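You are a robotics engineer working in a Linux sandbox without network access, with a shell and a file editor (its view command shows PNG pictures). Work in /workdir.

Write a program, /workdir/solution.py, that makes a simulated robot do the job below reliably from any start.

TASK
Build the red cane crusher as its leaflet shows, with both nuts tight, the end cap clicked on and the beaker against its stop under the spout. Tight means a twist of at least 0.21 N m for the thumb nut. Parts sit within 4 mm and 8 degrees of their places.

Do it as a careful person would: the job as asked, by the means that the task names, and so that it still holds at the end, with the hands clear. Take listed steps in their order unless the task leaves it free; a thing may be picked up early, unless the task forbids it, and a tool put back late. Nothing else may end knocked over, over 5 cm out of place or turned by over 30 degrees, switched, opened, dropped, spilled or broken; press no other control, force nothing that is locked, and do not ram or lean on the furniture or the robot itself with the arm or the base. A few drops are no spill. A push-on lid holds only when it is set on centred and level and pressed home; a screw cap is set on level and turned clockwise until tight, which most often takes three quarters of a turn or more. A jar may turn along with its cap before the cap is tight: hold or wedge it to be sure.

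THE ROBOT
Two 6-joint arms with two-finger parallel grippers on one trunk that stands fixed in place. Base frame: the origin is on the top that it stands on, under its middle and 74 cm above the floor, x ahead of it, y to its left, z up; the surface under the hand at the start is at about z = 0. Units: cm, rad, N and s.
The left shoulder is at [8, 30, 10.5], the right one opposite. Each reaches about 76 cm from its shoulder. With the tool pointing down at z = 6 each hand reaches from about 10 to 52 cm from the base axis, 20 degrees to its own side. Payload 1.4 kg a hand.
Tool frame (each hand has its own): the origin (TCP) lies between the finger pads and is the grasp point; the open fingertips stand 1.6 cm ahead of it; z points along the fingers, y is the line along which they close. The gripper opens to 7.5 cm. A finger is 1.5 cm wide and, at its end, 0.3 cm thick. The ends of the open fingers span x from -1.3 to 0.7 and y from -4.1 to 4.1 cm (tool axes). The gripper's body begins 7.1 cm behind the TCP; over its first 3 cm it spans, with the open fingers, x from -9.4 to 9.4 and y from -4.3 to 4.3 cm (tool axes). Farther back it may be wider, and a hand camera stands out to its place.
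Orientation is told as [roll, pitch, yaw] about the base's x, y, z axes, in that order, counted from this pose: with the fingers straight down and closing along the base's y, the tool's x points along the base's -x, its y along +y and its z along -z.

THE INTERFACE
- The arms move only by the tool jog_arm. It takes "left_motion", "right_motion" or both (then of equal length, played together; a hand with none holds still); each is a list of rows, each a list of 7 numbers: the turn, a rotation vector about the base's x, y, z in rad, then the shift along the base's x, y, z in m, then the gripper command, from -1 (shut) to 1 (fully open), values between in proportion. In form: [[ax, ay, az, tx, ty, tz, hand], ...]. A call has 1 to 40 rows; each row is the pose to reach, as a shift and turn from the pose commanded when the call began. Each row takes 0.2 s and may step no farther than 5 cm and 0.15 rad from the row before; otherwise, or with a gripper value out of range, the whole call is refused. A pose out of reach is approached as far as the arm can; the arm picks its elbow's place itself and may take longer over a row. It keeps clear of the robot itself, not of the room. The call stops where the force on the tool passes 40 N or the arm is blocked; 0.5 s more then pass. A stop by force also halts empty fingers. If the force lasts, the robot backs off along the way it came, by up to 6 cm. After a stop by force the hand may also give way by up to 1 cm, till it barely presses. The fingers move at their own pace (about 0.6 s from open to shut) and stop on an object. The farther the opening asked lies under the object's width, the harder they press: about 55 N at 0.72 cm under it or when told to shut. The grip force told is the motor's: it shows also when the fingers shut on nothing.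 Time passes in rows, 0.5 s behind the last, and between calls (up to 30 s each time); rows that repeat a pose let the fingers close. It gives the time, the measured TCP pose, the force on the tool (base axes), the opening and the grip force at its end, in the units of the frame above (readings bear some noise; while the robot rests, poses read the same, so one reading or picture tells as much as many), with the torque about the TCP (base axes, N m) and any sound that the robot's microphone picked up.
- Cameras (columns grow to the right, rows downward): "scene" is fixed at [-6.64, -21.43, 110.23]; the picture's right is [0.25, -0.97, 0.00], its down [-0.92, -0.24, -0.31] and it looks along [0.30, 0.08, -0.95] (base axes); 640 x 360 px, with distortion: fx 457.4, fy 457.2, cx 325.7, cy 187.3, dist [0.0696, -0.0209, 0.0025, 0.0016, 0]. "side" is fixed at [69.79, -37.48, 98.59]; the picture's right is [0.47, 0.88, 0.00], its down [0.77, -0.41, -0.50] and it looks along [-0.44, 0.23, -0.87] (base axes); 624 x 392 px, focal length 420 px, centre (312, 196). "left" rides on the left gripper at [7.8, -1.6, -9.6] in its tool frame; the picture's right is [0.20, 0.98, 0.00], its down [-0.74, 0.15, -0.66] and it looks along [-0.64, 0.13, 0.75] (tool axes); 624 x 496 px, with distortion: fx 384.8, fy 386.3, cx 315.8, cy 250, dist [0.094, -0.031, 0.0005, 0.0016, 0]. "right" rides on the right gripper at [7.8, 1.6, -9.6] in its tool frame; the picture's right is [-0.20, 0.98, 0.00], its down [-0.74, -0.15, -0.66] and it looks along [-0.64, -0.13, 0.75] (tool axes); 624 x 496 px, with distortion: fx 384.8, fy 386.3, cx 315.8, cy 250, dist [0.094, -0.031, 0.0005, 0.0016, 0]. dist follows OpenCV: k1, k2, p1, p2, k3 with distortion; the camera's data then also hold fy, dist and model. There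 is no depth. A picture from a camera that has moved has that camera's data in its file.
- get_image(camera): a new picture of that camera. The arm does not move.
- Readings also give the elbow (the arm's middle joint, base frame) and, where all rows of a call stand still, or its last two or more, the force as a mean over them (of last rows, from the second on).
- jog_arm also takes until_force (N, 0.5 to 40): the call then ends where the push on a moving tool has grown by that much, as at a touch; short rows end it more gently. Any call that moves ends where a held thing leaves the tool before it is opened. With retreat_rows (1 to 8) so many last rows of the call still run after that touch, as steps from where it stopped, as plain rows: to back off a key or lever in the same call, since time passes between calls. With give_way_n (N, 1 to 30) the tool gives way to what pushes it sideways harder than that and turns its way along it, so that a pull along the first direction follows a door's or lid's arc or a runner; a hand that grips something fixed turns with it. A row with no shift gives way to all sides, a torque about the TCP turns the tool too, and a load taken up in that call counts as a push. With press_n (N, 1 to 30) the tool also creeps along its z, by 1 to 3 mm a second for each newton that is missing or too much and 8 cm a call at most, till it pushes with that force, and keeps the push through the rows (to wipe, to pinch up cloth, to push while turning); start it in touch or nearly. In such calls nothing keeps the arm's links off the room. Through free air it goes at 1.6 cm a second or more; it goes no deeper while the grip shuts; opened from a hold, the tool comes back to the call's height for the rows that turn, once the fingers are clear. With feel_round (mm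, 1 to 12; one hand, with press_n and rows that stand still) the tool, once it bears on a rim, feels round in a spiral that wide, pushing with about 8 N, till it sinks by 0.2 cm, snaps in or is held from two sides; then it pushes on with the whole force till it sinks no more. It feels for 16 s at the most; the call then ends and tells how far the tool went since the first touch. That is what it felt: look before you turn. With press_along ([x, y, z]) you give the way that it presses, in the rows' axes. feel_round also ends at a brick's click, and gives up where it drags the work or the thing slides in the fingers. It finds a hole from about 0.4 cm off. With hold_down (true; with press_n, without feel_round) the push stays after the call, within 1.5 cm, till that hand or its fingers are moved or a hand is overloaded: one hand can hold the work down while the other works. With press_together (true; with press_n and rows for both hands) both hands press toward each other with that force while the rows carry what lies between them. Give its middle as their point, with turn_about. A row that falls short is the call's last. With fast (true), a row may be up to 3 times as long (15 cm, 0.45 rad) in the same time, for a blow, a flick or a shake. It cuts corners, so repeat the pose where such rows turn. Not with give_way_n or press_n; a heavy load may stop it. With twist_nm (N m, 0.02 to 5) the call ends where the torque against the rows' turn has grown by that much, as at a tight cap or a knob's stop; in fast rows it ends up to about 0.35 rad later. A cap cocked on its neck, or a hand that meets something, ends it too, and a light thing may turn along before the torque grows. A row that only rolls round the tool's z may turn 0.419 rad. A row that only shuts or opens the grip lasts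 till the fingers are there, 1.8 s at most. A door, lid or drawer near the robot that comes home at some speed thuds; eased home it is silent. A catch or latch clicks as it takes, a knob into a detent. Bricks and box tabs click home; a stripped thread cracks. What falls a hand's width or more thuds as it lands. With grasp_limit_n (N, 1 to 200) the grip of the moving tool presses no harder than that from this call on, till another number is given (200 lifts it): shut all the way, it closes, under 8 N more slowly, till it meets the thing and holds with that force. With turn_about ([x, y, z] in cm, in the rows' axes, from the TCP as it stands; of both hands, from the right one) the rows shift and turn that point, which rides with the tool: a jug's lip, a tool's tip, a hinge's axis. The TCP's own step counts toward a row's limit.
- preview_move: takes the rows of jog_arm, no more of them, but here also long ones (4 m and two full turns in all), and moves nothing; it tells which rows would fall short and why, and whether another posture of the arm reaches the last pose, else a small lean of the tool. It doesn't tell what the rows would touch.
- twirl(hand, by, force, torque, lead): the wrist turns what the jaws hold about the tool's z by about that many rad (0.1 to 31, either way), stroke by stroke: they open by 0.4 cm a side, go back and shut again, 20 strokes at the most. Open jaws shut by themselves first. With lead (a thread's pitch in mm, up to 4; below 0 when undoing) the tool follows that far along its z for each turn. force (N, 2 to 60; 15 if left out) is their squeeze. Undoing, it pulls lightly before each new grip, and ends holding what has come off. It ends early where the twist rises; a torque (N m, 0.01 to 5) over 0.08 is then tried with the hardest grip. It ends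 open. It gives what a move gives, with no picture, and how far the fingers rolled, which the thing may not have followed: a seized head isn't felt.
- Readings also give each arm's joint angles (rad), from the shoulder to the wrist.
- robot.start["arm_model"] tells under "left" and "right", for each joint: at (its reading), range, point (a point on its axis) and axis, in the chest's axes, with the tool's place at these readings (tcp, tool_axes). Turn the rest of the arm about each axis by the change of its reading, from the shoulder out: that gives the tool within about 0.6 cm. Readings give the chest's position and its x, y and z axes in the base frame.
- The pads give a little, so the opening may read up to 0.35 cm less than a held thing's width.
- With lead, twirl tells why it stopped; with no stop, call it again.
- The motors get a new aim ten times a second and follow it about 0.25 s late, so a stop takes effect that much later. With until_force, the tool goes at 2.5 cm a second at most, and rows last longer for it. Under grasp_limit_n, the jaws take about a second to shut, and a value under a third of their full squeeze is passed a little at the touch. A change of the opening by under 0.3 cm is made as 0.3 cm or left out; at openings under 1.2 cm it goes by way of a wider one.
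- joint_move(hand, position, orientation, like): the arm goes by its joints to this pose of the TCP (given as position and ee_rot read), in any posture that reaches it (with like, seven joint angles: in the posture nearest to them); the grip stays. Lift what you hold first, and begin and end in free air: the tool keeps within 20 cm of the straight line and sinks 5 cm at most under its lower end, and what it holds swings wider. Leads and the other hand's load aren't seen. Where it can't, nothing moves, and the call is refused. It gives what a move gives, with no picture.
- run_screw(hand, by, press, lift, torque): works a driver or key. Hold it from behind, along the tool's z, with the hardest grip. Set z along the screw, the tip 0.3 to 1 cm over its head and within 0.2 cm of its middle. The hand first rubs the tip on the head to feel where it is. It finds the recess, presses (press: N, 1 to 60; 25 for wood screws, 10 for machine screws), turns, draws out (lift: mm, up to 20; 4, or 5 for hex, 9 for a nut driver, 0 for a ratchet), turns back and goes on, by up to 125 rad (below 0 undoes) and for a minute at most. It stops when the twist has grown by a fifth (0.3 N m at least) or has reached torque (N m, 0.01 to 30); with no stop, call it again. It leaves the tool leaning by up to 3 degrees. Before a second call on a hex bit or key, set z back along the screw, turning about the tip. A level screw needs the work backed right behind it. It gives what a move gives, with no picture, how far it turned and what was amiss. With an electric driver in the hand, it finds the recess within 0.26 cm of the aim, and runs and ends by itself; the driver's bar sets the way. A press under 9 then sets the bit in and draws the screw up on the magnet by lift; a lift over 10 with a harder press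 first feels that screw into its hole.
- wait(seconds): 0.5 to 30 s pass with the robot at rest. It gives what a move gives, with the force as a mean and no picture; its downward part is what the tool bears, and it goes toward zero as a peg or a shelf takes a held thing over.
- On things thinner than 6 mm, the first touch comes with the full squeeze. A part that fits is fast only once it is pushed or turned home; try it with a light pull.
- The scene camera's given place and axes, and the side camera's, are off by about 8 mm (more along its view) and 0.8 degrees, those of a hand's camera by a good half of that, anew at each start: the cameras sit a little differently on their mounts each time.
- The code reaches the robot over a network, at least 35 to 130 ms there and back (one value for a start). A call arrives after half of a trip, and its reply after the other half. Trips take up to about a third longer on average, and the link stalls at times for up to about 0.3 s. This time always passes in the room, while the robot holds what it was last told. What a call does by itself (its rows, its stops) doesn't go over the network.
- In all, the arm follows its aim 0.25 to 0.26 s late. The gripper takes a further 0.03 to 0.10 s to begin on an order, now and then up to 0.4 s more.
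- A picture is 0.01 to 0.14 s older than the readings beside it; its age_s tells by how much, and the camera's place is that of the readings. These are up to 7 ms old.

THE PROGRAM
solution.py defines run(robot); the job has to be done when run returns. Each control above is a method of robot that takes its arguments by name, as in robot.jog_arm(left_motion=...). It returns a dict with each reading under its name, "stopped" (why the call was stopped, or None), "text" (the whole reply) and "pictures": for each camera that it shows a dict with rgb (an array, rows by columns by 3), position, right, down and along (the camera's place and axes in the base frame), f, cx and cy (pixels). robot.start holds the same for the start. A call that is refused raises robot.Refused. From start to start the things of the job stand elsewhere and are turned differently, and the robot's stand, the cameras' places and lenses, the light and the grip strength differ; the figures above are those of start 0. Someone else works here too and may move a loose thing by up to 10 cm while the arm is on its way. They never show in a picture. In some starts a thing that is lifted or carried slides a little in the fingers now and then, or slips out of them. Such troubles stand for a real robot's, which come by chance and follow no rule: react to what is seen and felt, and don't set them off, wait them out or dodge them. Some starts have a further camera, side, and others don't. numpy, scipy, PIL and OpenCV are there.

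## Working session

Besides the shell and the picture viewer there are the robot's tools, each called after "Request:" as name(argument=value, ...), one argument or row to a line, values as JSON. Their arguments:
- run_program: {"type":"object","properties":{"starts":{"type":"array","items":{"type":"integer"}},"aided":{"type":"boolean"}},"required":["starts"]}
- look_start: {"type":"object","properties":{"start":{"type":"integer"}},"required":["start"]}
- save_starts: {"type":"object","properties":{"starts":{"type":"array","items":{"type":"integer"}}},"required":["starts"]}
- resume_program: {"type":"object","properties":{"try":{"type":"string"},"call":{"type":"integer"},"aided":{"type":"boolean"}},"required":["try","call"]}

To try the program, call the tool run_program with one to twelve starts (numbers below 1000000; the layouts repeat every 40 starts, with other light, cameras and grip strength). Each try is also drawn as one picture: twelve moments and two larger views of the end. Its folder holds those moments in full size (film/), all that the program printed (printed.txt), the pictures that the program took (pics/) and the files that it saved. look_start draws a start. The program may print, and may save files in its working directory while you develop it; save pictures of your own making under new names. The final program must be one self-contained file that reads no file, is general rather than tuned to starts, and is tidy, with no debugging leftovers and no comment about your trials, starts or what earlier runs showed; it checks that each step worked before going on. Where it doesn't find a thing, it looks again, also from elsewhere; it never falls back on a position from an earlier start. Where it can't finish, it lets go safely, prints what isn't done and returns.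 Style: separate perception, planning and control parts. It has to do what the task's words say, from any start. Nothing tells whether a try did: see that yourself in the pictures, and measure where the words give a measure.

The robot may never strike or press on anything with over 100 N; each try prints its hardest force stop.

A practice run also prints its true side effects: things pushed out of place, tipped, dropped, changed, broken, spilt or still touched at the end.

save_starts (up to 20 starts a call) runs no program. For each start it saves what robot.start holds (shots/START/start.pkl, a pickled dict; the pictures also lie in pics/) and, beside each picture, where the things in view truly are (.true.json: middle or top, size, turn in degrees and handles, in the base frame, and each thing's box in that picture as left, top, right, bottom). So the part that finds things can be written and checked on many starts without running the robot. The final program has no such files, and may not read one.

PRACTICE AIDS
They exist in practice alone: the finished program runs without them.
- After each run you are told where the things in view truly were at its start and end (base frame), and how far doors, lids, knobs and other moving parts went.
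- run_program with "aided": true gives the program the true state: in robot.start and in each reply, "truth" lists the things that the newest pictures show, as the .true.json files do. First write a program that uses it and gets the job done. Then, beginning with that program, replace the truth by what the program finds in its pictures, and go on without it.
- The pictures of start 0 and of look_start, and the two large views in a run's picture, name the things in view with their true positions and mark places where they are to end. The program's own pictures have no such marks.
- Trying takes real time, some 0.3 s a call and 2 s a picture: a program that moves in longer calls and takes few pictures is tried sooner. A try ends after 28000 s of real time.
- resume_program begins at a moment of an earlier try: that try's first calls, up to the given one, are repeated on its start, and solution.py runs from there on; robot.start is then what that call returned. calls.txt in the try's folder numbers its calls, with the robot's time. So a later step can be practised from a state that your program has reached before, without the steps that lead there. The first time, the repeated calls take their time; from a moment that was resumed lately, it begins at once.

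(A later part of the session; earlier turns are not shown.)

Request:
run_program(
  starts=[3,8,12,15,16,18,19,21,23,30,34,37],
  aided=true,
)

```text
start 3: the program ran to its end; ended at 185 s after 95 calls; force stops 0; side effects: none; picture: runs/012_start3/film.png
truly, at the start (base frame, cm): crusher base middle [28.2, 4.1, 9.3], turned -91.0 degrees; juice beaker middle [27.0, 30.5, 3.6], turned 79.0 degrees; brass bush middle [28.0, 46.3, 2.1], turned 34.0 degrees; brass bush middle [41.1, 32.7, 2.2], turned -24.0 degrees; brass bush middle [26.3, 22.7, 2.1], turned 54.0 degrees; brass bush middle [16.1, 43.6, 2.1], turned 161.0 degrees; brass bush middle [16.4, 27.6, 2.1], turned -100.0 degrees; brass bush middle [16.2, 37.5, 2.1], turned -53.0 degrees; long roll middle [47.5, 35.2, 2.2], turned -175.0 degrees; short roll middle [29.7, 39.3, 6.9], turned -37.0 degrees; short roll middle [35.0, 22.0, 6.9], turned -114.0 degrees; spacer sleeve middle [33.5, -32.7, 5.4], turned -90.0 degrees; spacer sleeve middle [33.5, -38.5, 5.4], turned -90.0 degrees; top plate middle [41.0, -27.5, 2.6], turned -90.0 degrees; gear middle [27.9, -33.8, 2.2], turned 95.0 degrees; gear middle [27.0, -26.5, 2.2], turned -90.0 degrees
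truly, at the end (base frame, cm): crusher base middle [28.2, 4.1, 9.3], turned -91.0 degrees; juice beaker middle [27.0, 30.5, 3.6], turned 79.0 degrees; brass bush middle [28.0, 46.3, 2.1], turned 34.0 degrees; brass bush middle [41.1, 32.7, 2.2], turned -24.0 degrees; brass bush middle [26.3, 22.7, 2.1], turned 54.0 degrees; brass bush middle [16.1, 43.6, 2.1], turned 161.0 degrees; brass bush middle [16.4, 27.6, 2.1], turned -100.0 degrees; brass bush middle [16.2, 37.5, 2.1], turned -53.0 degrees; long roll middle [47.5, 35.2, 2.2], turned -175.0 degrees; short roll middle [29.7, 39.3, 6.9], turned -37.0 degrees; short roll middle [35.0, 22.0, 6.9], turned -114.0 degrees; spacer sleeve middle [33.5, -32.7, 5.4], turned -90.0 degrees; spacer sleeve middle [33.5, -38.5, 5.4], turned -90.0 degrees; top plate middle [41.0, -27.5, 2.6], turned -90.0 degrees; gear middle [27.9, -33.8, 2.2], turned 95.0 degrees; gear middle [27.0, -26.5, 2.2], turned -90.0 degrees
45 pictures 163 s real, 5 cpu; tray 29.5 2.0 90

start 8: the program ran to its end; ended at 176 s after 94 calls; force stops 0; side effects: none; picture: runs/012_start8/film.png
truly, at the start (base frame, cm): crusher base middle [29.3, -6.4, 9.3], turned -88.0 degrees; juice beaker middle [28.6, 10.5, 3.6], turned 77.0 degrees; brass bush middle [26.6, 22.6, 2.1], turned -179.0 degrees; brass bush middle [38.7, 38.4, 0.9], turned -158.0 degrees; brass bush middle [44.0, 11.1, 2.1], turned -106.0 degrees; brass bush middle [44.0, 17.9, 2.1], turned -101.0 degrees; brass bush middle [20.4, 13.2, 2.1], turned -42.0 degrees; brass bush middle [17.9, 19.5, 2.1], turned -150.0 degrees; long roll middle [35.1, 25.2, 8.4], turned -139.0 degrees; short roll middle [32.8, 33.3, 6.9], turned -111.0 degrees;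 short roll middle [33.7, 7.4, 2.2], turned -90.0 degrees; spacer sleeve middle [33.5, -42.7, 5.4], turned -90.0 degrees; spacer sleeve middle [33.5, -48.5, 5.4], turned -90.0 degrees; top plate middle [41.0, -37.5, 2.6], turned -90.0 degrees; gear middle [21.5, -22.3, 1.8], turned -180.0 degrees; gear middle [27.0, -36.5, 2.2], turned -90.0 degrees
truly, at the end (base frame, cm): crusher base middle [29.3, -6.4, 9.3], turned -88.0 degrees; juice beaker middle [28.6, 10.5, 3.6], turned 77.0 degrees; brass bush middle [26.6, 22.6, 2.1], turned -179.0 degrees; brass bush middle [38.7, 38.4, 0.9], turned -158.0 degrees; brass bush middle [44.0, 11.1, 2.1], turned -106.0 degrees; brass bush middle [44.0, 17.9, 2.1], turned -101.0 degrees; brass bush middle [20.4, 13.2, 2.1], turned -42.0 degrees; brass bush middle [17.9, 19.5, 2.1], turned -150.0 degrees; long roll middle [35.1, 25.2, 8.4], turned -139.0 degrees; short roll middle [32.8, 33.3, 6.9], turned -111.0 degrees; short roll middle [33.7, 7.4, 2.2], turned -90.0 degrees; spacer sleeve middle [33.5, -42.7, 5.4], turned -90.0 degrees; spacer sleeve middle [33.5, -48.5, 5.4], turned -90.0 degrees; top plate middle [41.0, -37.5, 2.6], turned -90.0 degrees; gear middle [21.5, -22.3, 1.8], turned -180.0 degrees; gear middle [27.0, -36.5, 2.2], turned -90.0 degrees
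45 pictures 150 s real, 5 cpu; tray 28.5 -6.0 69

start 12: the program ran to its end; ended at 169 s after 94 calls; force stops 0; side effects: none; picture: runs/012_start12/film.png
truly, at the start (base frame, cm): crusher base middle [22.5, 28.5, 9.3], turned -93.0 degrees; juice beaker middle [20.4, 45.7, 3.6], turned 35.0 degrees; brass bush middle [12.4, 64.2, 2.1], turned -65.0 degrees; brass bush middle [14.1, 47.1, 2.1], turned 6.0 degrees; brass bush middle [14.3, 54.4, 2.1], turned 130.0 degrees; brass bush middle [32.8, 69.9, 2.1], turned 25.0 degrees; brass bush middle [21.7, 76.5, 0.9], turned 70.0 degrees; brass bush middle [18.3, 62.1, 2.1], turned -123.0 degrees; long roll middle [42.4, 41.5, 2.1], turned 13.0 degrees; short roll middle [23.8, 61.5, 6.9], turned -11.0 degrees; short roll middle [28.4, 47.4, 6.9], turned -27.0 degrees; spacer sleeve middle [27.5, -11.0, 5.4], turned -96.0 degrees; spacer sleeve middle [26.9, -16.7, 5.4], turned -96.0 degrees; top plate middle [35.5, -6.6, 2.6], turned -96.0 degrees; gear middle [37.9, 8.0, 1.9], turned -94.0 degrees; gear middle [21.7, -4.1, 2.2], turned -96.0 degrees
truly, at the end (base frame, cm): crusher base middle [22.5, 28.5, 9.3], turned -93.0 degrees; juice beaker middle [20.4, 45.7, 3.6], turned 35.0 degrees; brass bush middle [12.4, 64.2, 2.1], turned -65.0 degrees; brass bush middle [14.1, 47.1, 2.1], turned 6.0 degrees; brass bush middle [14.3, 54.4, 2.1], turned 130.0 degrees; brass bush middle [32.8, 69.9, 2.1], turned 25.0 degrees; brass bush middle [21.7, 76.5, 0.9], turned 70.0 degrees; brass bush middle [18.3, 62.1, 2.1], turned -123.0 degrees; long roll middle [42.4, 41.5, 2.1], turned 13.0 degrees; short roll middle [23.8, 61.5, 6.9], turned -11.0 degrees; short roll middle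 [28.4, 47.4, 6.9], turned -27.0 degrees; spacer sleeve middle [27.5, -11.0, 5.4], turned -96.0 degrees; spacer sleeve middle [26.9, -16.7, 5.4], turned -96.0 degrees; top plate middle [35.5, -6.6, 2.6], turned -96.0 degrees; gear middle [37.9, 8.0, 1.9], turned -94.0 degrees; gear middle [21.7, -4.1, 2.2], turned -96.0 degrees
45 pictures 153 s real, 5 cpu; tray 26.0 26.0 87

start 15: the program ran to its end; ended at 166 s after 94 calls; force stops 0; side effects: none; picture: runs/012_start15/film.png
truly, at the start (base frame, cm): crusher base middle [26.5, -5.9, 9.3], turned -25.0 degrees; juice beaker middle [26.5, 14.0, 3.6], turned -90.0 degrees; brass bush middle [15.9, 26.0, 0.9], turned -170.0 degrees; brass bush middle [29.8, 26.5, 2.1], turned -90.0 degrees; brass bush middle [21.4, 33.1, 2.1], turned 96.0 degrees; brass bush middle [31.3, 42.0, 0.9], turned 3.0 degrees; brass bush middle [27.0, 37.2, 2.1], turned 1.0 degrees; brass bush middle [45.2, 8.6, 1.0], turned 1.0 degrees; long roll middle [49.6, 24.6, 2.1], turned -31.0 degrees; short roll middle [44.9, 25.8, 3.3], turned 177.0 degrees; short roll middle [33.2, 12.6, 6.9], turned 96.0 degrees; spacer sleeve middle [33.9, -43.4, 5.4], turned -93.0 degrees; spacer sleeve middle [33.6, -49.1, 5.4], turned -93.0 degrees; top plate middle [41.7, -38.6, 2.6], turned -93.0 degrees; gear middle [28.2, -28.3, 2.2], turned -93.0 degrees; gear middle [27.6, -38.4, 2.2], turned -98.0 degrees
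truly, at the end (base frame, cm): crusher base middle [26.5, -5.9, 9.3], turned -25.0 degrees; juice beaker middle [26.5, 14.0, 3.6], turned -90.0 degrees; brass bush middle [15.9, 26.0, 0.9], turned -170.0 degrees; brass bush middle [29.8, 26.5, 2.1], turned -90.0 degrees; brass bush middle [21.4, 33.1, 2.1], turned 96.0 degrees; brass bush middle [31.3, 42.0, 0.9], turned 3.0 degrees; brass bush middle [27.0, 37.2, 2.1], turned 1.0 degrees; brass bush middle [45.2, 8.6, 1.0], turned 1.0 degrees; long roll middle [49.6, 24.6, 2.1], turned -31.0 degrees; short roll middle [44.9, 25.8, 3.3], turned 177.0 degrees; short roll middle [33.2, 12.6, 6.9], turned 96.0 degrees; spacer sleeve middle [33.9, -43.4, 5.4], turned -93.0 degrees; spacer sleeve middle [33.6, -49.1, 5.4], turned -93.0 degrees; top plate middle [41.7, -38.6, 2.6], turned -93.0 degrees; gear middle [28.2, -28.3, 2.2], turned -93.0 degrees; gear middle [27.6, -38.4, 2.2], turned -98.0 degrees
45 pictures 146 s real, 5 cpu; tray 26.0 -5.5 153

start 16: the program ran to its end; ended at 165 s after 94 calls; force stops 0; side effects: none; picture: runs/012_start16/film.png
truly, at the start (base frame, cm): crusher base middle [29.4, -17.8, 9.3], turned -81.0 degrees; juice beaker middle [29.2, 3.5, 3.6], turned 28.0 degrees; brass bush middle [30.1, 25.0, 2.1], turned -174.0 degrees; brass bush middle [35.4, 27.3, 1.2], turned 1.0 degrees; brass bush middle [46.4, 28.8, 0.9], turned 8.0 degrees; brass bush middle [43.1, 10.7, 2.1], turned 72.0 degrees; brass bush middle [24.3, 16.3, 2.1], turned 29.0 degrees; brass bush middle [20.4, 22.3, 2.1], turned 137.0 degrees; long roll middle [17.0, 6.7, 8.4], turned 116.0 degrees; short roll middle [29.5, 8.5, 3.3], turned -83.0 degrees; short roll middle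 [32.2, -3.3, 3.1], turned 125.0 degrees; spacer sleeve middle [34.8, -55.3, 5.4], turned -87.0 degrees; spacer sleeve middle [35.1, -61.1, 5.4], turned -87.0 degrees; top plate middle [42.1, -49.8, 2.6], turned -87.0 degrees; gear middle [27.6, -41.0, 2.2], turned -87.0 degrees; gear middle [28.0, -49.5, 2.2], turned -87.0 degrees
truly, at the end (base frame, cm): crusher base middle [29.4, -17.8, 9.3], turned -81.0 degrees; juice beaker middle [29.2, 3.5, 3.6], turned 28.0 degrees; brass bush middle [30.1, 25.0, 2.1], turned -174.0 degrees; brass bush middle [35.4, 27.3, 1.2], turned 1.0 degrees; brass bush middle [46.4, 28.8, 0.9], turned 8.0 degrees; brass bush middle [43.1, 10.7, 2.1], turned 72.0 degrees; brass bush middle [24.3, 16.3, 2.1], turned 29.0 degrees; brass bush middle [20.4, 22.3, 2.1], turned 137.0 degrees; long roll middle [17.0, 6.7, 8.4], turned 116.0 degrees; short roll middle [29.5, 8.5, 3.3], turned -83.0 degrees; short roll middle [32.2, -3.3, 3.1], turned 125.0 degrees; spacer sleeve middle [34.8, -55.3, 5.4], turned -87.0 degrees; spacer sleeve middle [35.1, -61.1, 5.4], turned -87.0 degrees; top plate middle [42.1, -49.8, 2.6], turned -87.0 degrees; gear middle [27.6, -41.0, 2.2], turned -87.0 degrees; gear middle [28.0, -49.5, 2.2], turned -87.0 degrees
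45 pictures 144 s real, 5 cpu; tray 32.0 -19.5 90

start 18: the program ran to its end; ended at 174 s after 94 calls; force stops 0; side effects: none; picture: runs/012_start18/film.png
truly, at the start (base frame, cm): crusher base middle [26.7, -15.6, 9.3], turned -25.0 degrees; juice beaker middle [28.4, 2.4, 3.6], turned 85.0 degrees; brass bush middle [34.2, 25.6, 2.1], turned 70.0 degrees; brass bush middle [19.2, 19.3, 2.1], turned 138.0 degrees; brass bush middle [17.9, 24.1, 2.1], turned 125.0 degrees; brass bush middle [34.9, 13.5, 2.1], turned -21.0 degrees; brass bush middle [44.5, -1.5, 1.1], turned 165.0 degrees; brass bush middle [21.1, 2.7, 2.1], turned -77.0 degrees; long roll middle [35.1, 6.5, 8.4], turned 9.0 degrees; short roll middle [54.1, 22.8, 2.4], turned -86.0 degrees; short roll middle [20.3, 11.3, 6.9], turned 78.0 degrees; spacer sleeve middle [31.7, -53.0, 5.4], turned -92.0 degrees; spacer sleeve middle [31.5, -58.8, 5.4], turned -92.0 degrees; top plate middle [39.3, -48.1, 2.6], turned -92.0 degrees; gear middle [39.3, -33.0, 1.9], turned -4.0 degrees; gear middle [25.6, -53.1, 2.2], turned -138.0 degrees
truly, at the end (base frame, cm): crusher base middle [26.7, -15.6, 9.3], turned -25.0 degrees; juice beaker middle [28.4, 2.4, 3.6], turned 85.0 degrees; brass bush middle [34.2, 25.6, 2.1], turned 70.0 degrees; brass bush middle [19.2, 19.3, 2.1], turned 138.0 degrees; brass bush middle [17.9, 24.1, 2.1], turned 125.0 degrees; brass bush middle [34.9, 13.5, 2.1], turned -21.0 degrees; brass bush middle [44.5, -1.5, 1.1], turned 165.0 degrees; brass bush middle [21.1, 2.7, 2.1], turned -77.0 degrees; long roll middle [35.1, 6.5, 8.4], turned 9.0 degrees; short roll middle [54.1, 22.8, 2.4], turned -86.0 degrees; short roll middle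 [20.3, 11.3, 6.9], turned 78.0 degrees; spacer sleeve middle [31.7, -53.0, 5.4], turned -92.0 degrees; spacer sleeve middle [31.5, -58.8, 5.4], turned -92.0 degrees; top plate middle [39.3, -48.1, 2.6], turned -92.0 degrees; gear middle [39.3, -33.0, 1.9], turned -4.0 degrees; gear middle [25.6, -53.1, 2.2], turned -138.0 degrees
45 pictures 154 s real, 5 cpu; tray 25.0 -11.0 153

start 19: the program ran to its end; ended at 160 s after 95 calls; force stops 0; side effects: none; picture: runs/012_start19/film.png
truly, at the start (base frame, cm): crusher base middle [31.1, -5.9, 9.3], turned -92.0 degrees; juice beaker middle [25.1, 12.5, 3.6], turned 118.0 degrees; brass bush middle [40.6, 41.9, 0.9], turned -107.0 degrees; brass bush middle [20.7, 19.3, 2.1], turned 97.0 degrees; brass bush middle [42.7, 8.5, 1.1], turned 154.0 degrees; brass bush middle [17.9, 36.2, 2.1], turned -102.0 degrees; brass bush middle [28.4, 35.0, 2.1], turned -4.0 degrees; brass bush middle [31.6, 28.5, 2.1], turned 151.0 degrees; long roll middle [48.9, 24.2, 2.1], turned -168.0 degrees; short roll middle [26.6, 21.2, 6.9], turned 138.0 degrees; short roll middle [35.1, 13.9, 6.9], turned 144.0 degrees; spacer sleeve middle [30.3, -43.5, 5.4], turned -104.0 degrees; spacer sleeve middle [29.0, -49.1, 5.4], turned -104.0 degrees; top plate middle [38.9, -40.2, 2.6], turned -104.0 degrees; gear middle [42.9, -26.2, 2.0], turned 174.0 degrees; gear middle [24.3, -40.5, 2.2], turned 42.0 degrees
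truly, at the end (base frame, cm): crusher base middle [31.1, -5.9, 9.3], turned -92.0 degrees; juice beaker middle [25.1, 12.5, 3.6], turned 118.0 degrees; brass bush middle [40.6, 41.9, 0.9], turned -107.0 degrees; brass bush middle [20.7, 19.3, 2.1], turned 97.0 degrees; brass bush middle [42.7, 8.5, 1.1], turned 154.0 degrees; brass bush middle [17.9, 36.2, 2.1], turned -102.0 degrees; brass bush middle [28.4, 35.0, 2.1], turned -4.0 degrees; brass bush middle [31.6, 28.5, 2.1], turned 151.0 degrees; long roll middle [48.9, 24.2, 2.1], turned -168.0 degrees; short roll middle [26.6, 21.2, 6.9], turned 138.0 degrees; short roll middle [35.1, 13.9, 6.9], turned 144.0 degrees; spacer sleeve middle [30.3, -43.5, 5.4], turned -104.0 degrees; spacer sleeve middle [29.0, -49.1, 5.4], turned -104.0 degrees; top plate middle [38.9, -40.2, 2.6], turned -104.0 degrees; gear middle [42.9, -26.2, 2.0], turned 174.0 degrees; gear middle [24.3, -40.5, 2.2], turned 42.0 degrees
45 pictures 145 s real, 5 cpu; tray 29.0 -4.0 81

start 21: the program ran to its end; ended at 177 s after 95 calls; force stops 0; side effects: none; picture: runs/012_start21/film.png
truly, at the start (base frame, cm): crusher base middle [30.0, -7.0, 9.3], turned -90.0 degrees; juice beaker middle [42.1, 18.6, 3.6], turned -72.0 degrees; brass bush middle [18.8, 18.2, 2.1], turned 75.0 degrees; brass bush middle [41.0, 28.8, 2.1], turned -151.0 degrees; brass bush middle [18.7, 41.5, 0.9], turned -150.0 degrees; brass bush middle [13.3, 29.1, 0.9], turned -116.0 degrees; brass bush middle [17.9, 10.0, 2.1], turned 65.0 degrees; brass bush middle [49.1, 27.4, 1.0], turned 120.0 degrees; long roll middle [39.8, 9.7, 8.4], turned -70.0 degrees; short roll middle [31.0, 21.0, 6.9], turned -116.0 degrees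; short roll middle [37.8, 35.9, 6.9], turned -55.0 degrees; spacer sleeve middle [31.4, -46.3, 5.4], turned -100.0 degrees; spacer sleeve middle [30.4, -52.0, 5.4], turned -100.0 degrees; top plate middle [39.6, -42.4, 2.6], turned -100.0 degrees; gear middle [17.6, -24.1, 1.9], turned 131.0 degrees; gear middle [26.0, -39.0, 2.2], turned -100.0 degrees
truly, at the end (base frame, cm): crusher base middle [30.0, -7.0, 9.3], turned -90.0 degrees; juice beaker middle [42.1, 18.6, 3.6], turned -72.0 degrees; brass bush middle [18.8, 18.2, 2.1], turned 75.0 degrees; brass bush middle [41.0, 28.8, 2.1], turned -151.0 degrees; brass bush middle [13.3, 29.1, 0.9], turned -116.0 degrees; brass bush middle [17.9, 10.0, 2.1], turned 65.0 degrees; brass bush middle [49.1, 27.4, 1.0], turned 120.0 degrees; long roll middle [39.8, 9.7, 8.4], turned -70.0 degrees; short roll middle [31.0, 21.0, 6.9], turned -116.0 degrees; short roll middle [37.8, 35.9, 6.9], turned -55.0 degrees; spacer sleeve middle [31.4, -46.3, 5.4], turned -100.0 degrees; spacer sleeve middle [30.4, -52.0, 5.4], turned -100.0 degrees; top plate middle [39.6, -42.4, 2.6], turned -100.0 degrees; gear middle [17.6, -24.1, 1.9], turned 131.0 degrees; gear middle [26.0, -39.0, 2.2], turned -100.0 degrees; gear middle [24.8, -49.3, 2.2], turned -152.0 degrees
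45 pictures 162 s real, 5 cpu; tray 33.0 -5.0 90

start 23: the program ran to its end; ended at 179 s after 95 calls; force stops 0; side effects: none; picture: runs/012_start23/film.png
truly, at the start (base frame, cm): crusher base middle [27.1, 8.5, 9.3], turned 176.0 degrees; juice beaker middle [30.3, 30.7, 3.6], turned 118.0 degrees; brass bush middle [24.4, 47.4, 2.1], turned 15.0 degrees; brass bush middle [28.5, 20.4, 0.9], turned 145.0 degrees; brass bush middle [33.1, 42.9, 2.1], turned -19.0 degrees; brass bush middle [33.3, 51.6, 2.1], turned -124.0 degrees; brass bush middle [44.3, 48.2, 2.1], turned 97.0 degrees; brass bush middle [37.7, 23.2, 1.2], turned -178.0 degrees; long roll middle [7.1, 57.3, 2.2], turned -93.0 degrees; short roll middle [19.2, 23.6, 5.7], turned -7.0 degrees; short roll middle [48.5, 36.8, 2.1], turned -2.0 degrees; spacer sleeve middle [34.7, -24.7, 5.4], turned -90.0 degrees; spacer sleeve middle [34.7, -30.5, 5.4], turned -90.0 degrees; top plate middle [42.2, -19.5, 2.6], turned -90.0 degrees; gear middle [28.2, -10.0, 2.2], turned -90.0 degrees; gear middle [28.2, -18.5, 2.2], turned -90.0 degrees
truly, at the end (base frame, cm): crusher base middle [27.1, 8.5, 9.3], turned 176.0 degrees; juice beaker middle [30.3, 30.7, 3.6], turned 118.0 degrees; brass bush middle [24.4, 47.4, 2.1], turned 15.0 degrees; brass bush middle [28.5, 20.4, 0.9], turned 145.0 degrees; brass bush middle [33.1, 42.9, 2.1], turned -19.0 degrees; brass bush middle [33.3, 51.6, 2.1], turned -124.0 degrees; brass bush middle [44.3, 48.2, 2.1], turned 97.0 degrees; brass bush middle [37.7, 23.2, 1.2], turned -178.0 degrees; long roll middle [7.1, 57.3, 2.2], turned -93.0 degrees; short roll middle [19.2, 23.6, 5.7], turned -7.0 degrees; short roll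 middle [48.5, 36.8, 2.1], turned -2.0 degrees; spacer sleeve middle [34.7, -24.7, 5.4], turned -90.0 degrees; spacer sleeve middle [34.7, -30.5, 5.4], turned -90.0 degrees; top plate middle [42.2, -19.5, 2.6], turned -90.0 degrees; gear middle [28.2, -10.0, 2.2], turned -90.0 degrees; gear middle [28.2, -18.5, 2.2], turned -90.0 degrees
45 pictures 150 s real, 5 cpu; tray 25.5 5.5 174

start 30: the program ran to its end; ended at 189 s after 97 calls; force stops 0; side effects: none; picture: runs/012_start30/film.png
truly, at the start (base frame, cm): crusher base middle [26.8, 3.7, 9.3], turned -92.0 degrees; juice beaker middle [27.6, 22.8, 3.6], turned 102.0 degrees; brass bush middle [35.0, 35.1, 2.1], turned 109.0 degrees; brass bush middle [35.4, 42.7, 2.1], turned 179.0 degrees; brass bush middle [43.2, 15.6, 0.9], turned 89.0 degrees; brass bush middle [23.6, 39.2, 2.1], turned 0.0 degrees; brass bush middle [43.1, 29.8, 2.1], turned 35.0 degrees; brass bush middle [37.9, 20.8, 2.1], turned 81.0 degrees; long roll middle [30.3, 57.4, 2.2], turned 177.0 degrees; short roll middle [43.0, 45.5, 6.9], turned -124.0 degrees; short roll middle [8.7, 48.6, 2.2], turned -105.0 degrees; spacer sleeve middle [30.8, -34.7, 5.4], turned -93.0 degrees; spacer sleeve middle [30.4, -40.5, 5.4], turned -93.0 degrees; top plate middle [38.5, -29.9, 2.6], turned -93.0 degrees; gear middle [24.7, -14.6, 2.1], turned -105.0 degrees; gear middle [24.6, -28.1, 2.2], turned -93.0 degrees
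truly, at the end (base frame, cm): crusher base middle [26.8, 3.7, 9.3], turned -92.0 degrees; juice beaker middle [27.6, 22.8, 3.6], turned 102.0 degrees; brass bush middle [35.0, 35.1, 2.1], turned 109.0 degrees; brass bush middle [35.4, 42.7, 2.1], turned 179.0 degrees; brass bush middle [43.2, 15.6, 0.9], turned 89.0 degrees; brass bush middle [23.6, 39.2, 2.1], turned 0.0 degrees; brass bush middle [43.1, 29.8, 2.1], turned 35.0 degrees; brass bush middle [37.9, 20.8, 2.1], turned 81.0 degrees; long roll middle [30.3, 57.4, 2.2], turned 177.0 degrees; short roll middle [43.0, 45.5, 6.9], turned -124.0 degrees; short roll middle [8.7, 48.6, 2.2], turned -105.0 degrees; spacer sleeve middle [30.8, -34.7, 5.4], turned -93.0 degrees; spacer sleeve middle [30.4, -40.5, 5.4], turned -93.0 degrees; top plate middle [38.5, -29.9, 2.6], turned -93.0 degrees; gear middle [24.7, -14.6, 2.1], turned -105.0 degrees; gear middle [24.6, -28.1, 2.2], turned -93.0 degrees
45 pictures 164 s real, 5 cpu; tray 30.0 1.5 90

start 34: the program ran to its end; ended at 168 s after 95 calls; force stops 0; side effects: none; picture: runs/012_start34/film.png
truly, at the start (base frame, cm): crusher base middle [26.5, -6.7, 9.3], turned 90.0 degrees; juice beaker middle [25.0, 11.5, 3.6], turned -138.0 degrees; brass bush middle [37.4, 18.0, 2.1], turned 143.0 degrees; brass bush middle [29.5, 22.1, 2.1], turned 152.0 degrees; brass bush middle [17.7, 12.1, 2.1], turned 12.0 degrees; brass bush middle [30.8, 31.3, 2.1], turned 73.0 degrees; brass bush middle [20.9, 22.9, 2.1], turned 122.0 degrees; brass bush middle [32.3, 15.1, 2.1], turned -175.0 degrees; long roll middle [33.8, 33.1, 3.3], turned 33.0 degrees; short roll middle [35.1, 41.4, 2.5], turned -159.0 degrees; short roll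 middle [42.5, 10.6, 6.9], turned -47.0 degrees; spacer sleeve middle [33.0, -43.0, 5.4], turned -88.0 degrees; spacer sleeve middle [33.1, -48.8, 5.4], turned -88.0 degrees; top plate middle [40.3, -37.5, 2.6], turned -88.0 degrees; gear middle [19.6, -51.4, 2.2], turned 79.0 degrees; gear middle [26.3, -37.0, 2.2], turned -88.0 degrees
truly, at the end (base frame, cm): crusher base middle [26.5, -6.7, 9.3], turned 90.0 degrees; juice beaker middle [25.0, 11.5, 3.6], turned -138.0 degrees; brass bush middle [37.4, 18.0, 2.1], turned 143.0 degrees; brass bush middle [29.5, 22.1, 2.1], turned 152.0 degrees; brass bush middle [17.7, 12.1, 2.1], turned 12.0 degrees; brass bush middle [30.8, 31.3, 2.1], turned 73.0 degrees; brass bush middle [20.9, 22.9, 2.1], turned 122.0 degrees; brass bush middle [32.3, 15.1, 2.1], turned -175.0 degrees; long roll middle [33.8, 33.1, 3.3], turned 33.0 degrees; short roll middle [35.1, 41.4, 2.5], turned -159.0 degrees; short roll middle [42.5, 10.6, 6.9], turned -47.0 degrees; spacer sleeve middle [33.0, -43.0, 5.4], turned -88.0 degrees; spacer sleeve middle [33.1, -48.8, 5.4], turned -88.0 degrees; top plate middle [40.3, -37.5, 2.6], turned -88.0 degrees; gear middle [19.6, -51.4, 2.2], turned 79.0 degrees; gear middle [26.3, -37.0, 2.2], turned -88.0 degrees
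45 pictures 141 s real, 5 cpu; tray 22.0 -3.5 90

start 37: the program ran to its end; ended at 173 s after 96 calls; force stops 0; side effects: none; picture: runs/012_start37/film.png
truly, at the start (base frame, cm): crusher base middle [29.7, 22.1, 9.3], turned -93.0 degrees; juice beaker middle [28.0, 38.2, 3.2], turned 77.0 degrees; brass bush middle [26.3, 46.8, 2.1], turned 147.0 degrees; brass bush middle [21.5, 54.7, 2.1], turned 26.0 degrees; brass bush middle [31.7, 59.8, 2.1], turned -70.0 degrees; brass bush middle [41.7, 35.0, 0.9], turned -128.0 degrees; brass bush middle [30.0, 68.5, 0.9], turned -2.0 degrees; brass bush middle [27.7, 54.7, 2.1], turned -92.0 degrees; long roll middle [19.6, 42.8, 8.4], turned 5.0 degrees; short roll middle [16.0, 60.5, 5.7], turned 118.0 degrees; short roll middle [34.1, 76.0, 2.2], turned -173.0 degrees; spacer sleeve middle [34.4, -12.5, 5.4], turned -86.0 degrees; spacer sleeve middle [34.8, -18.3, 5.4], turned -86.0 degrees; top plate middle [41.5, -6.7, 2.6], turned -86.0 degrees; gear middle [26.8, 4.7, 2.2], turned 88.0 degrees; gear middle [27.4, -6.8, 2.2], turned -86.0 degrees
truly, at the end (base frame, cm): crusher base middle [29.7, 22.1, 9.3], turned -93.0 degrees; juice beaker middle [28.0, 38.2, 3.2], turned 77.0 degrees; brass bush middle [26.3, 46.8, 2.1], turned 147.0 degrees; brass bush middle [21.5, 54.7, 2.1], turned 26.0 degrees; brass bush middle [31.7, 59.8, 2.1], turned -70.0 degrees; brass bush middle [41.7, 35.0, 0.9], turned -128.0 degrees; brass bush middle [30.0, 68.5, 0.9], turned -2.0 degrees; brass bush middle [27.7, 54.7, 2.1], turned -92.0 degrees; long roll middle [19.6, 42.8, 8.4], turned 5.0 degrees; short roll middle [16.0, 60.5, 5.7], turned 118.0 degrees; short roll middle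 [34.1, 76.0, 2.2], turned -173.0 degrees; spacer sleeve middle [34.4, -12.5, 5.4], turned -86.0 degrees; spacer sleeve middle [34.8, -18.3, 5.4], turned -86.0 degrees; top plate middle [41.5, -6.7, 2.6], turned -86.0 degrees; gear middle [26.8, 4.7, 2.2], turned 88.0 degrees; gear middle [27.4, -6.8, 2.2], turned -86.0 degrees
45 pictures 148 s real, 5 cpu; tray 31.0 24.0 84
```

```bash
cd /workdir
cat > tmp/t3.py <<'E'
exec(open('/workdir/dev/lib.py').read())
for s in sys.argv[1:]:
    run=f'012_start{s}';t=time.process_time()
    P,M,C=calib(run);t1=time.process_time();b=find_base(P)
    f=Frame(b,doubt([.02*DEG,.02*DEG,.2],[3,3,.01]));C.anchor([(BASE.shape,f,pose((*b[:2,3],0))@spin(yaw_of(b)))],(14,10,7,4,3,2.5,2,1.6));b=f.at
    O=[o for o in (Outline(p,BASE.shape,f) for p in P) if o.share>.25];a=np.array([agreement([o])[0] for o in O]);tb=tbase(int(s))
    print(s,len(C.view),b[:2,3]-tb[0],'%.1f'%(wrap(yaw_of(b)-tb[1]*DEG)/DEG),'%.0f+%.0fs'%(t1-t,time.process_time()-t1),len(a),np.percentile(a,[0,10,50]),'stray',np.percentile(norm(C.strays[:,:3])/DEG,[50,90,100]))
    pickle.dump((M['left'].values,M['right'].values,{k:v for k,v in vars(C).items() if k not in('arms','pictures')},b),open(f'/workdir/tmp/A{run}.pkl','wb'))
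E
(python3 tmp/t3.py 3 8 12 15 16 18 > tmp/o1 2>&1 &  python3 tmp/t3.py 19 21 23 30 34 37 > tmp/o2 2>&1; wait); cat tmp/o1 tmp/o2
```

```text
3 7610 [-0.15  0.01] 0.2 15+10s 22 [0.55 0.59 0.62] stray [0.12 0.26 0.47]
8 6639 [-0.18 -0.19] -0.7 20+11s 24 [0.53 0.56 0.61] stray [0.11 0.2  0.31]
12 5805 [0.57 0.04] -0.0 21+9s 18 [0.54 0.59 0.6 ] stray [0.1  0.24 0.43]
15 8019 [ 0.47 -0.35] 0.1 18+9s 22 [0.54 0.55 0.6 ] stray [0.13 0.25 0.47]
16 7745 [0.69 0.05] 0.0 15+8s 24 [0.45 0.5  0.55] stray [0.15 0.24 0.38]
18 8284 [-0.63 -0.57] -1.4 15+9s 24 [0.37 0.55 0.6 ] stray [0.12 0.24 0.49]
19 8002 [-0.47 -0.4 ] -1.2 24+10s 26 [0.52 0.55 0.64] stray [0.12 0.22 0.38]
21 7178 [-0.54 -0.78] -0.9 18+11s 27 [0.55 0.58 0.63] stray [0.16 0.22 0.34]
23 6051 [-0.75 -0.23] 2.8 15+9s 18 [0.38 0.39 0.46] stray [0.11 0.27 0.61]
30 6550 [-0.42  0.29] 0.7 16+9s 22 [0.51 0.55 0.64] stray [0.11 0.22 0.27]
34 5491 [-1.05 -0.11] -0.4 17+8s 22 [0.52 0.56 0.62] stray [0.13 0.24 0.3 ]
37 6192 [-0.58 -0.08] -0.8 17+8s 22 [0.07 0.6  0.64] stray [0.13 0.22 0.37]
```

```bash
cd /workdir && cat >> dev/lib.py <<'E'
def anchored(s):
    run=f'012_start{s}';P,M=survey(run)
    M['left'].values,M['right'].values,v,b=pickle.load(open(f'/workdir/tmp/A{run}.pkl','rb'));C=Calibration.__new__(Calibration);vars(C).update(v,arms=M,pictures=P);C._place_cameras();return P,M,C,b
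def gauge(s,b):
    c,y=tbase(s);return b@inverse(pose((*c,0))@spin(y*DEG))
E
python3 -c "
exec(open('dev/lib.py').read())
P,M,C,b=anchored(23);f=Frame(b,None);O=[o for o in (Outline(p,BASE.shape,f) for p in P) if o.share>.55];mont([draw(o,400) for o in O[::3][:3]],3);print(find_tray(P))"
```

```text
(array([26.5,  5. ]), np.float64(0.0))
```

View /workdir/tmp/a.png

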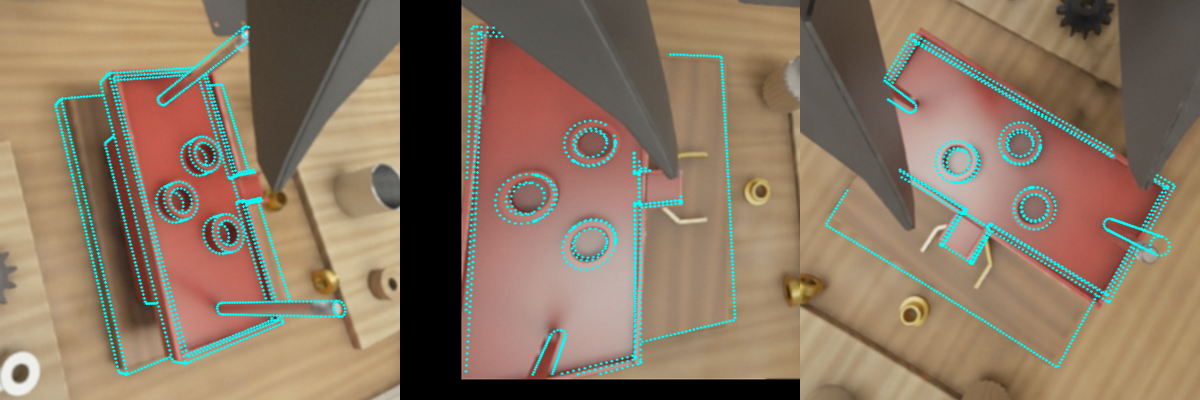

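```bash
cd /workdir && python3 - <<'E'
s=open('src/f_find.py').read()
a=s.index('def find_base')
s=s[:a]+'''def find_base(pictures):
    """The base's pose, as far as roughly calibrated pictures tell it."""
    tray = find_tray(pictures)
    if tray is None:
        raise Trouble("the crusher's base is not to be seen")

    def turned(angle):
        return Frame(pose((*tray[0], 0)) @ spin(tray[1] + angle) @ pose((0, -3.2, 0)), doubt(DEG, 1.0))

    def fit(frame):
        found = [Outline(picture, BASE.shape, frame).scores(13, 1.5) for picture in best]
        return sum(scores.max() for scores, _ in found) / (1 + sum(weight for _, weight in found))

    best = sorted(pictures, key=lambda picture: -Outline(picture, BASE.shape, turned(0)).share)[:6]
    angle = max(np.add.outer((0, 180), np.arange(-8, 9, 2)).ravel() * DEG, key=lambda a: fit(turned(a)))
    frame = max((turned(angle + more * DEG) for more in (-1, 0, 1)), key=fit)
    if fit(frame) < 0.25:
        raise Trouble("the crusher's base is not to be seen")
    return frame.at


'''
s=s.replace('TINTS = ("red", "brass", "grey", "dark", "odd")','TINTS = ("red", "brass", "grey", "dark", "odd", "pale")').replace("0.18, 0.3), clear]","0.18, 0.3),\n             ramp(-warmth, -0.12, 0.18), clear]")
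open('src/f_find.py','w').write(s)
E
sed -i 's/(14,10,7,4,3,2.5,2,1.6)/(20,12,7,4,3,3,2.5,2,1.6)/' tmp/t3.py
(python3 tmp/t3.py 3 8 12 15 16 18 > tmp/o1 2>&1 &  python3 tmp/t3.py 19 21 23 30 34 37 > tmp/o2 2>&1; wait); cat tmp/o1 tmp/o2 | cut -c1-62
cat > tmp/t4.py <<'E'
exec(open('/workdir/dev/lib.py').read())
ims=[]
for s in (15,18,37):
    P,M,C,b=anchored(s);y=b[1,3];ch=Chart((2,y-60),(64,y+66),.25);t=time.process_time()
    T,seen=overview(P,wood_hues(P),ch,[0.0,1.2],[x.moved(b) for x in BASE.shape.fine[1:3]]);print(time.process_time()-t)
    f=lambda *a:np.ascontiguousarray((np.dstack(a)*255).clip(0,255).astype(np.uint8)[::-1,::-1])
    ims+=[f(T['pale'][1],T['pale'][1],T['pale'][1]),f(T['grey'][1],T['brass'][1]+T['dark'][1]*.6,T['brass'][1]+T['red'][1]),f(T['odd'][0],T['odd'][0],T['odd'][0]+(seen[0]<.15)*.5)]
mont(ims,3)
E
python3 tmp/t4.py
```

```text
3 7610 [-0.15  0.01] 0.1 1+10s 22 [0.54 0.58 0.61] stray [0.13
8 6639 [-0.15 -0.18] -0.0 1+10s 24 [0.53 0.56 0.61] stray [0.1
12 5805 [0.59 0.05] 0.0 1+9s 18 [0.55 0.59 0.6 ] stray [0.1  0
15 8019 [ 0.46 -0.28] -0.6 1+10s 22 [0.53 0.55 0.6 ] stray [0.
16 7745 [0.64 0.08] 0.1 1+10s 24 [0.43 0.5  0.55] stray [0.14 
18 8284 [-0.64 -0.55] -1.1 1+10s 24 [0.39 0.51 0.57] stray [0.
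19 8002 [-0.51 -0.38] -1.7 1+10s 26 [0.51 0.55 0.61] stray [0.
21 7178 [-0.54 -0.79] -1.0 1+10s 27 [0.56 0.58 0.63] stray [0.
23 6051 [-0.61 -0.09] 0.1 1+9s 18 [0.51 0.53 0.6 ] stray [0.11
30 6550 [-0.49  0.29] 0.2 1+10s 22 [0.51 0.56 0.63] stray [0.1
34 5491 [-1.05 -0.13] -0.3 1+10s 22 [0.5  0.55 0.62] stray [0.
37 6192 [-0.59 -0.1 ] -0.8 1+10s 22 [0.07 0.6  0.64] stray [0.
3.547252184
3.581861881
3.6609579320000005
```

View /workdir/tmp/a.png

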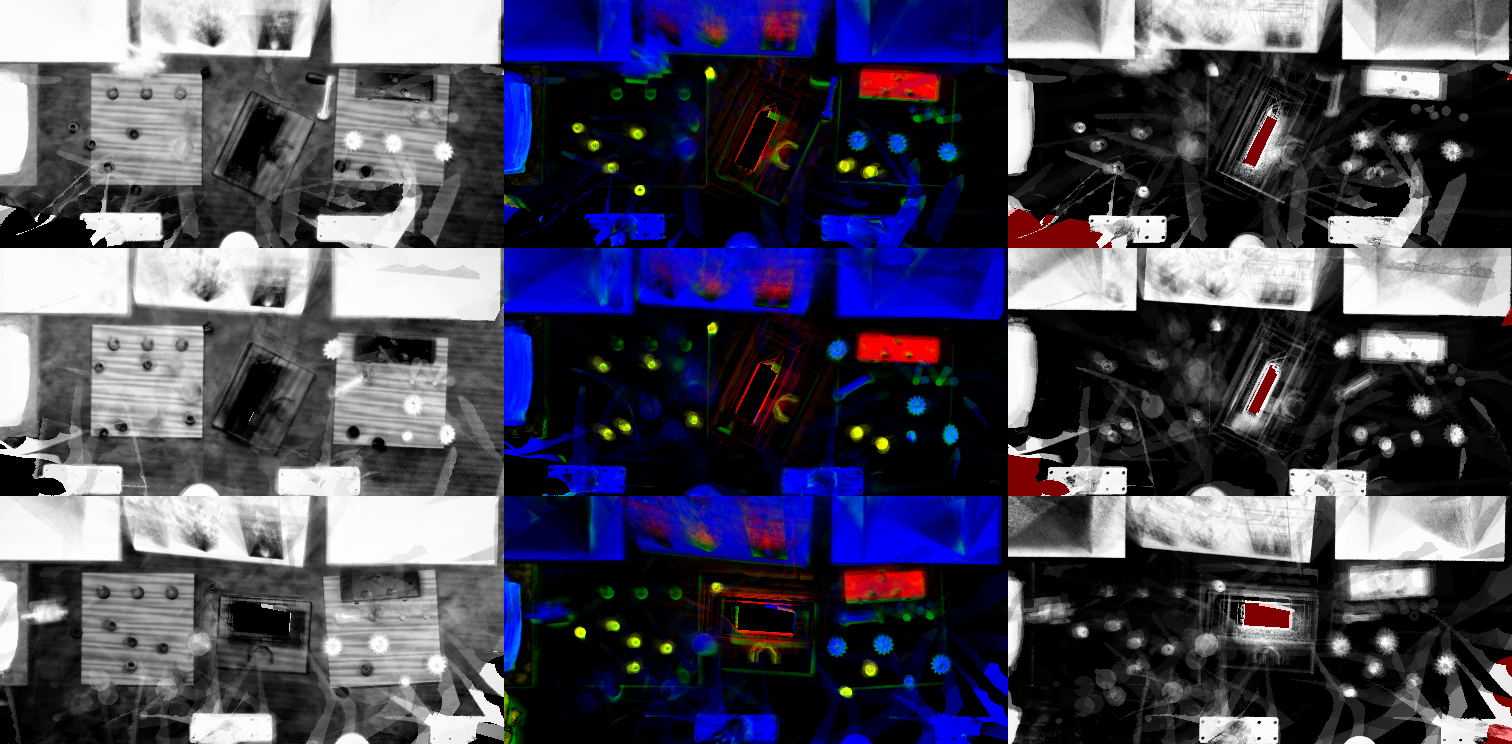

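```bash
cd /workdir && python3 - <<'E'
s=open('src/e_calib.py').read()
s=s.replace('''        for reach in reaches:
            outlines = [Outline(picture, shape, frame) for picture in self.pictures for shape, frame, _ in marks]
            self._improve(0.5, [o for o in outlines if o.share > 0.25], {m[1]: m[2] for m in marks}, reach)
''','''        for before, reach in zip((np.inf, *reaches), reaches):
            if before > 3:
                outlines = [Outline(picture, shape, frame) for picture in self.pictures for shape, frame, _ in marks
                            if picture.faces(carry(frame.at, shape.middle), shape.size)]
                outlines = [outline for outline in outlines if outline.share > 0.25]
            self._improve(0.5, outlines, {frame: prior for _, frame, prior in marks}, reach)
''')
open('src/e_calib.py','w').write(s)
s=open('src/d_sight.py').read()
s=s.replace('''    def shows(self, points''','''    def faces(self, point, size=0.0):
        """Whether a ball may lie in the picture."""
        pixel, depth = self.project(point)
        return 3 < depth < 75 and np.all(np.abs(pixel - self.size / 2) < self.size / 2 + size * self.focal / depth)

    def shows(self, points''')
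open('src/d_sight.py','w').write(s)
E
sed -i 's/(20,12,7,4,3,3,2.5,2,1.6)/(20,10,5,3,3,3,3,3,3,2.5,2.5,2,2,1.6)/' tmp/t3.py
(python3 tmp/t3.py 3 8 12 15 16 18 > tmp/o1 2>&1 &  python3 tmp/t3.py 19 21 23 30 34 37 > tmp/o2 2>&1; wait); cat tmp/o1 tmp/o2 | cut -c1-54
cat > tmp/t5.py <<'E'
exec(open('/workdir/dev/dims2.py').read())
def rect(ch,m,half,angles,ok):
    n=int(np.hypot(*half)/ch.pitch)+6;o=lattice(*[np.arange(-n,n+1)*ch.pitch]*2);best=(0,)
    for a in angles:
        by=(np.abs(o@rot_about(Z,a)[:2,:2])-half).max(1).reshape(2*n+1,-1);i=(by<0)&(by>-2);r=(by>0)&(by<2)
        f=cv2.filter2D(m,-1,(i/i.sum()-r/r.sum()).astype(np.float32))*ok
        if f.max()>best[0]: best=(f.max(),ch.places.reshape(-1,2)[f.argmax()],a)
    return best
for s in (15,18,37):
    P,M,C,b=anchored(s);y=b[1,3];ch=Chart((2,y-60),(64,y+66),.5)
    T,seen=overview(P,wood_hues(P),ch,[1.2],[x.moved(b) for x in BASE.shape.fine[1:3]]);m=np.minimum(T['pale'][0],.7)*(1-T['grey'][0])+.5*T['grey'][0]
    for side in(1,-1):
        sc,c,a=rect(ch,m,(14,14),np.arange(-18,19,1.5)*DEG,side*(ch.places[...,1]-y)>15);print(s,side,sc,c,a/DEG)
        f=Frame(pose((*c,0))@spin(a),doubt([.02*DEG,.02*DEG,.05],[1,1,.01]))
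        if side==1: bd=lambda p:Shape([block((-p['a'],p['a']),(-p['b'],p['b']),(0,1.2))]+[tube(1.6,1.2,2.9,.66,(p['x'],p['y']+k*p['d'])) for k in(-1,0,1)],pitch=.3);p=dict(a=14,b=14,x=9,y=0,d=8.5)
        else: bd=lambda p:Shape([block((-p['a'],p['a']),(-p['b'],p['b']),(0,1.2))],pitch=.3);p=dict(a=14,b=14)
        ps=[q for q in P if Outline(q,bd(p),f).share>.3];place(bd(p),f,ps,(-DEG,0,DEG),.5)
        p,O=fitdims(bd,p,[],[(f,ps,())],r0=3)
        if side==-1: pl=[t for t in truth(s) if t['name']=='top plate'][0];print('plate',carry(inverse(f.at)@gauge(s,b),pl['centre']));O2=O
        else: O1=O
mont([draw(o,500,1.0) for o in sorted(O1,key=lambda o:-o.share)[:1]+sorted(O2,key=lambda o:-o.share)[:2]],3)
E
python3 tmp/t5.py
```

```text
3 7610 [-0.15  0.02] 0.2 0+8s 22 [0.55 0.58 0.62] stra
8 6639 [-0.2  -0.18] -0.2 1+9s 24 [0.53 0.55 0.62] str
12 5805 [0.65 0.06] -0.0 1+8s 18 [0.54 0.58 0.6 ] stra
15 8019 [ 0.45 -0.29] -0.5 1+8s 22 [0.54 0.54 0.61] st
16 7745 [0.57 0.06] 0.1 1+8s 24 [0.45 0.5  0.56] stray
18 8284 [-0.76 -0.6 ] -1.1 1+8s 24 [0.28 0.53 0.6 ] st
19 8002 [-0.57 -0.42] -1.4 0+9s 25 [0.54 0.56 0.63] st
21 7178 [-0.55 -0.78] -1.0 1+9s 27 [0.55 0.58 0.63] st
23 6051 [-0.63 -0.08] 0.1 1+8s 18 [0.51 0.53 0.6 ] str
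30 6550 [-0.51  0.27] 0.5 0+8s 22 [0.51 0.56 0.64] str
34 5491 [-1.09 -0.15] -0.4 1+8s 22 [0.5  0.55 0.62] st
37 6192 [-0.57 -0.09] -0.8 0+8s 22 [0.06 0.6  0.64] st
15 1 0.31434518 [31.5  23.31] 0.0
a=13.943(7) b=13.942(7) x=9.026(7) y=0.017(6) d=8.509(7) | med px 0.29 agree 0.70
   at [31.54 23.18 -0.  ] yaw -0.3 z [-0.01 -0.01 57.3 ]
15 -1 0.17403783 [ 61.5  -51.19] 0.0
a=14.083(49) b=13.994(29) | med px 0.16 agree 0.18
   at [ 62.21 -50.98  -0.  ] yaw -0.4 z [-0.   0.  57.3]
plate [-20.44  11.8    2.6 ]
18 1 0.30896506 [30.5 12.8] 0.0
a=14.006(6) b=14.003(6) x=9.080(6) y=-0.027(6) d=8.522(6) | med px 0.24 agree 0.69
   at [30.55 12.99 -0.  ] yaw -0.7 z [-0.03 -0.02 57.3 ]
18 -1 0.21539241 [ 28.5 -48.2] 0.0
a=13.990(11) b=13.910(11) | med px 0.25 agree 0.56
   at [ 28.23 -48.19  -0.  ] yaw -2.5 z [-0.   0.  57.3]
plate [ 9.7  -0.33  2.6 ]
37 1 0.32010722 [30.5  53.51] 0.0
a=13.974(7) b=13.982(7) x=9.059(7) y=0.027(7) d=8.534(7) | med px 0.21 agree 0.67
   at [30.62 53.46 -0.01] yaw -0.4 z [-0.02 -0.   57.3 ]
37 -1 0.16414338 [30.5  -7.49] 3.0
a=13.972(10) b=13.979(9) | med px 0.20 agree 0.66
   at [30.63 -7.75 -0.  ] yaw 3.7 z [-0.01 -0.   57.3 ]
plate [9.94 0.16 2.6 ]
```

View /workdir/tmp/a.png

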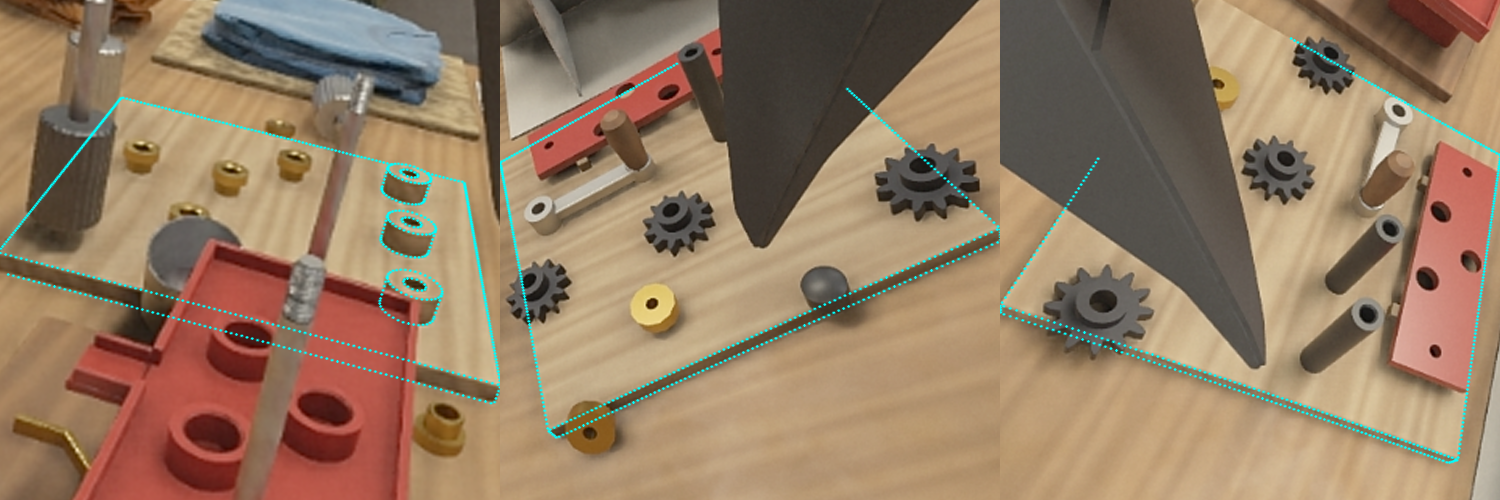

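```bash
cd /workdir && cat >> dev/lib.py <<'E'
def crops(P,x,n=3,half=9,size=380):
    x=np.array(x,float);c=[p for p in P if p.shows(x+np.array([[0,0,0],[2,2,0],[-2,-2,0],[2,-2,0],[-2,2,0]]),15).all()];c.sort(key=lambda p:norm(p.eye()-x));out=[]
    for p in c[:n]:
        px,d=p.project(x);k=size/2/(half*p.focal[0]/d)
        out.append(cv2.warpAffine((255*(p.rgb[:,:,::-1]/255.)**0.8).astype(np.uint8),np.array([[-k,0,size/2+k*px[0]],[0,-k,size/2+k*px[1]]]),(size,size),flags=cv2.INTER_CUBIC))
    return out+[np.zeros((size,size,3),np.uint8)]*(n-len(out))
E
python3 -c "
exec(open('dev/lib.py').read())
ims=[]
for s,x,n in((18,(54.1,22.8,4),4),(19,(48.9,24.2,3),2),(15,(47,25,3),2)):
    P,M,C,b=anchored(s);ims+=crops(P,carry(gauge(s,b),x),n,16 if s==18 else 11)
ims+=[cv2.imread(f'shots/{s}/pics/000_scene.png') for s in (36,38,32)]
mont(ims[:8],4);a=cv2.imread('tmp/a.png');mont(ims[8:],3,scale=1520/1920);cv2.imwrite('tmp/a.png',np.vstack([a,cv2.imread('tmp/a.png')]))"
```

```text
(no output)
```

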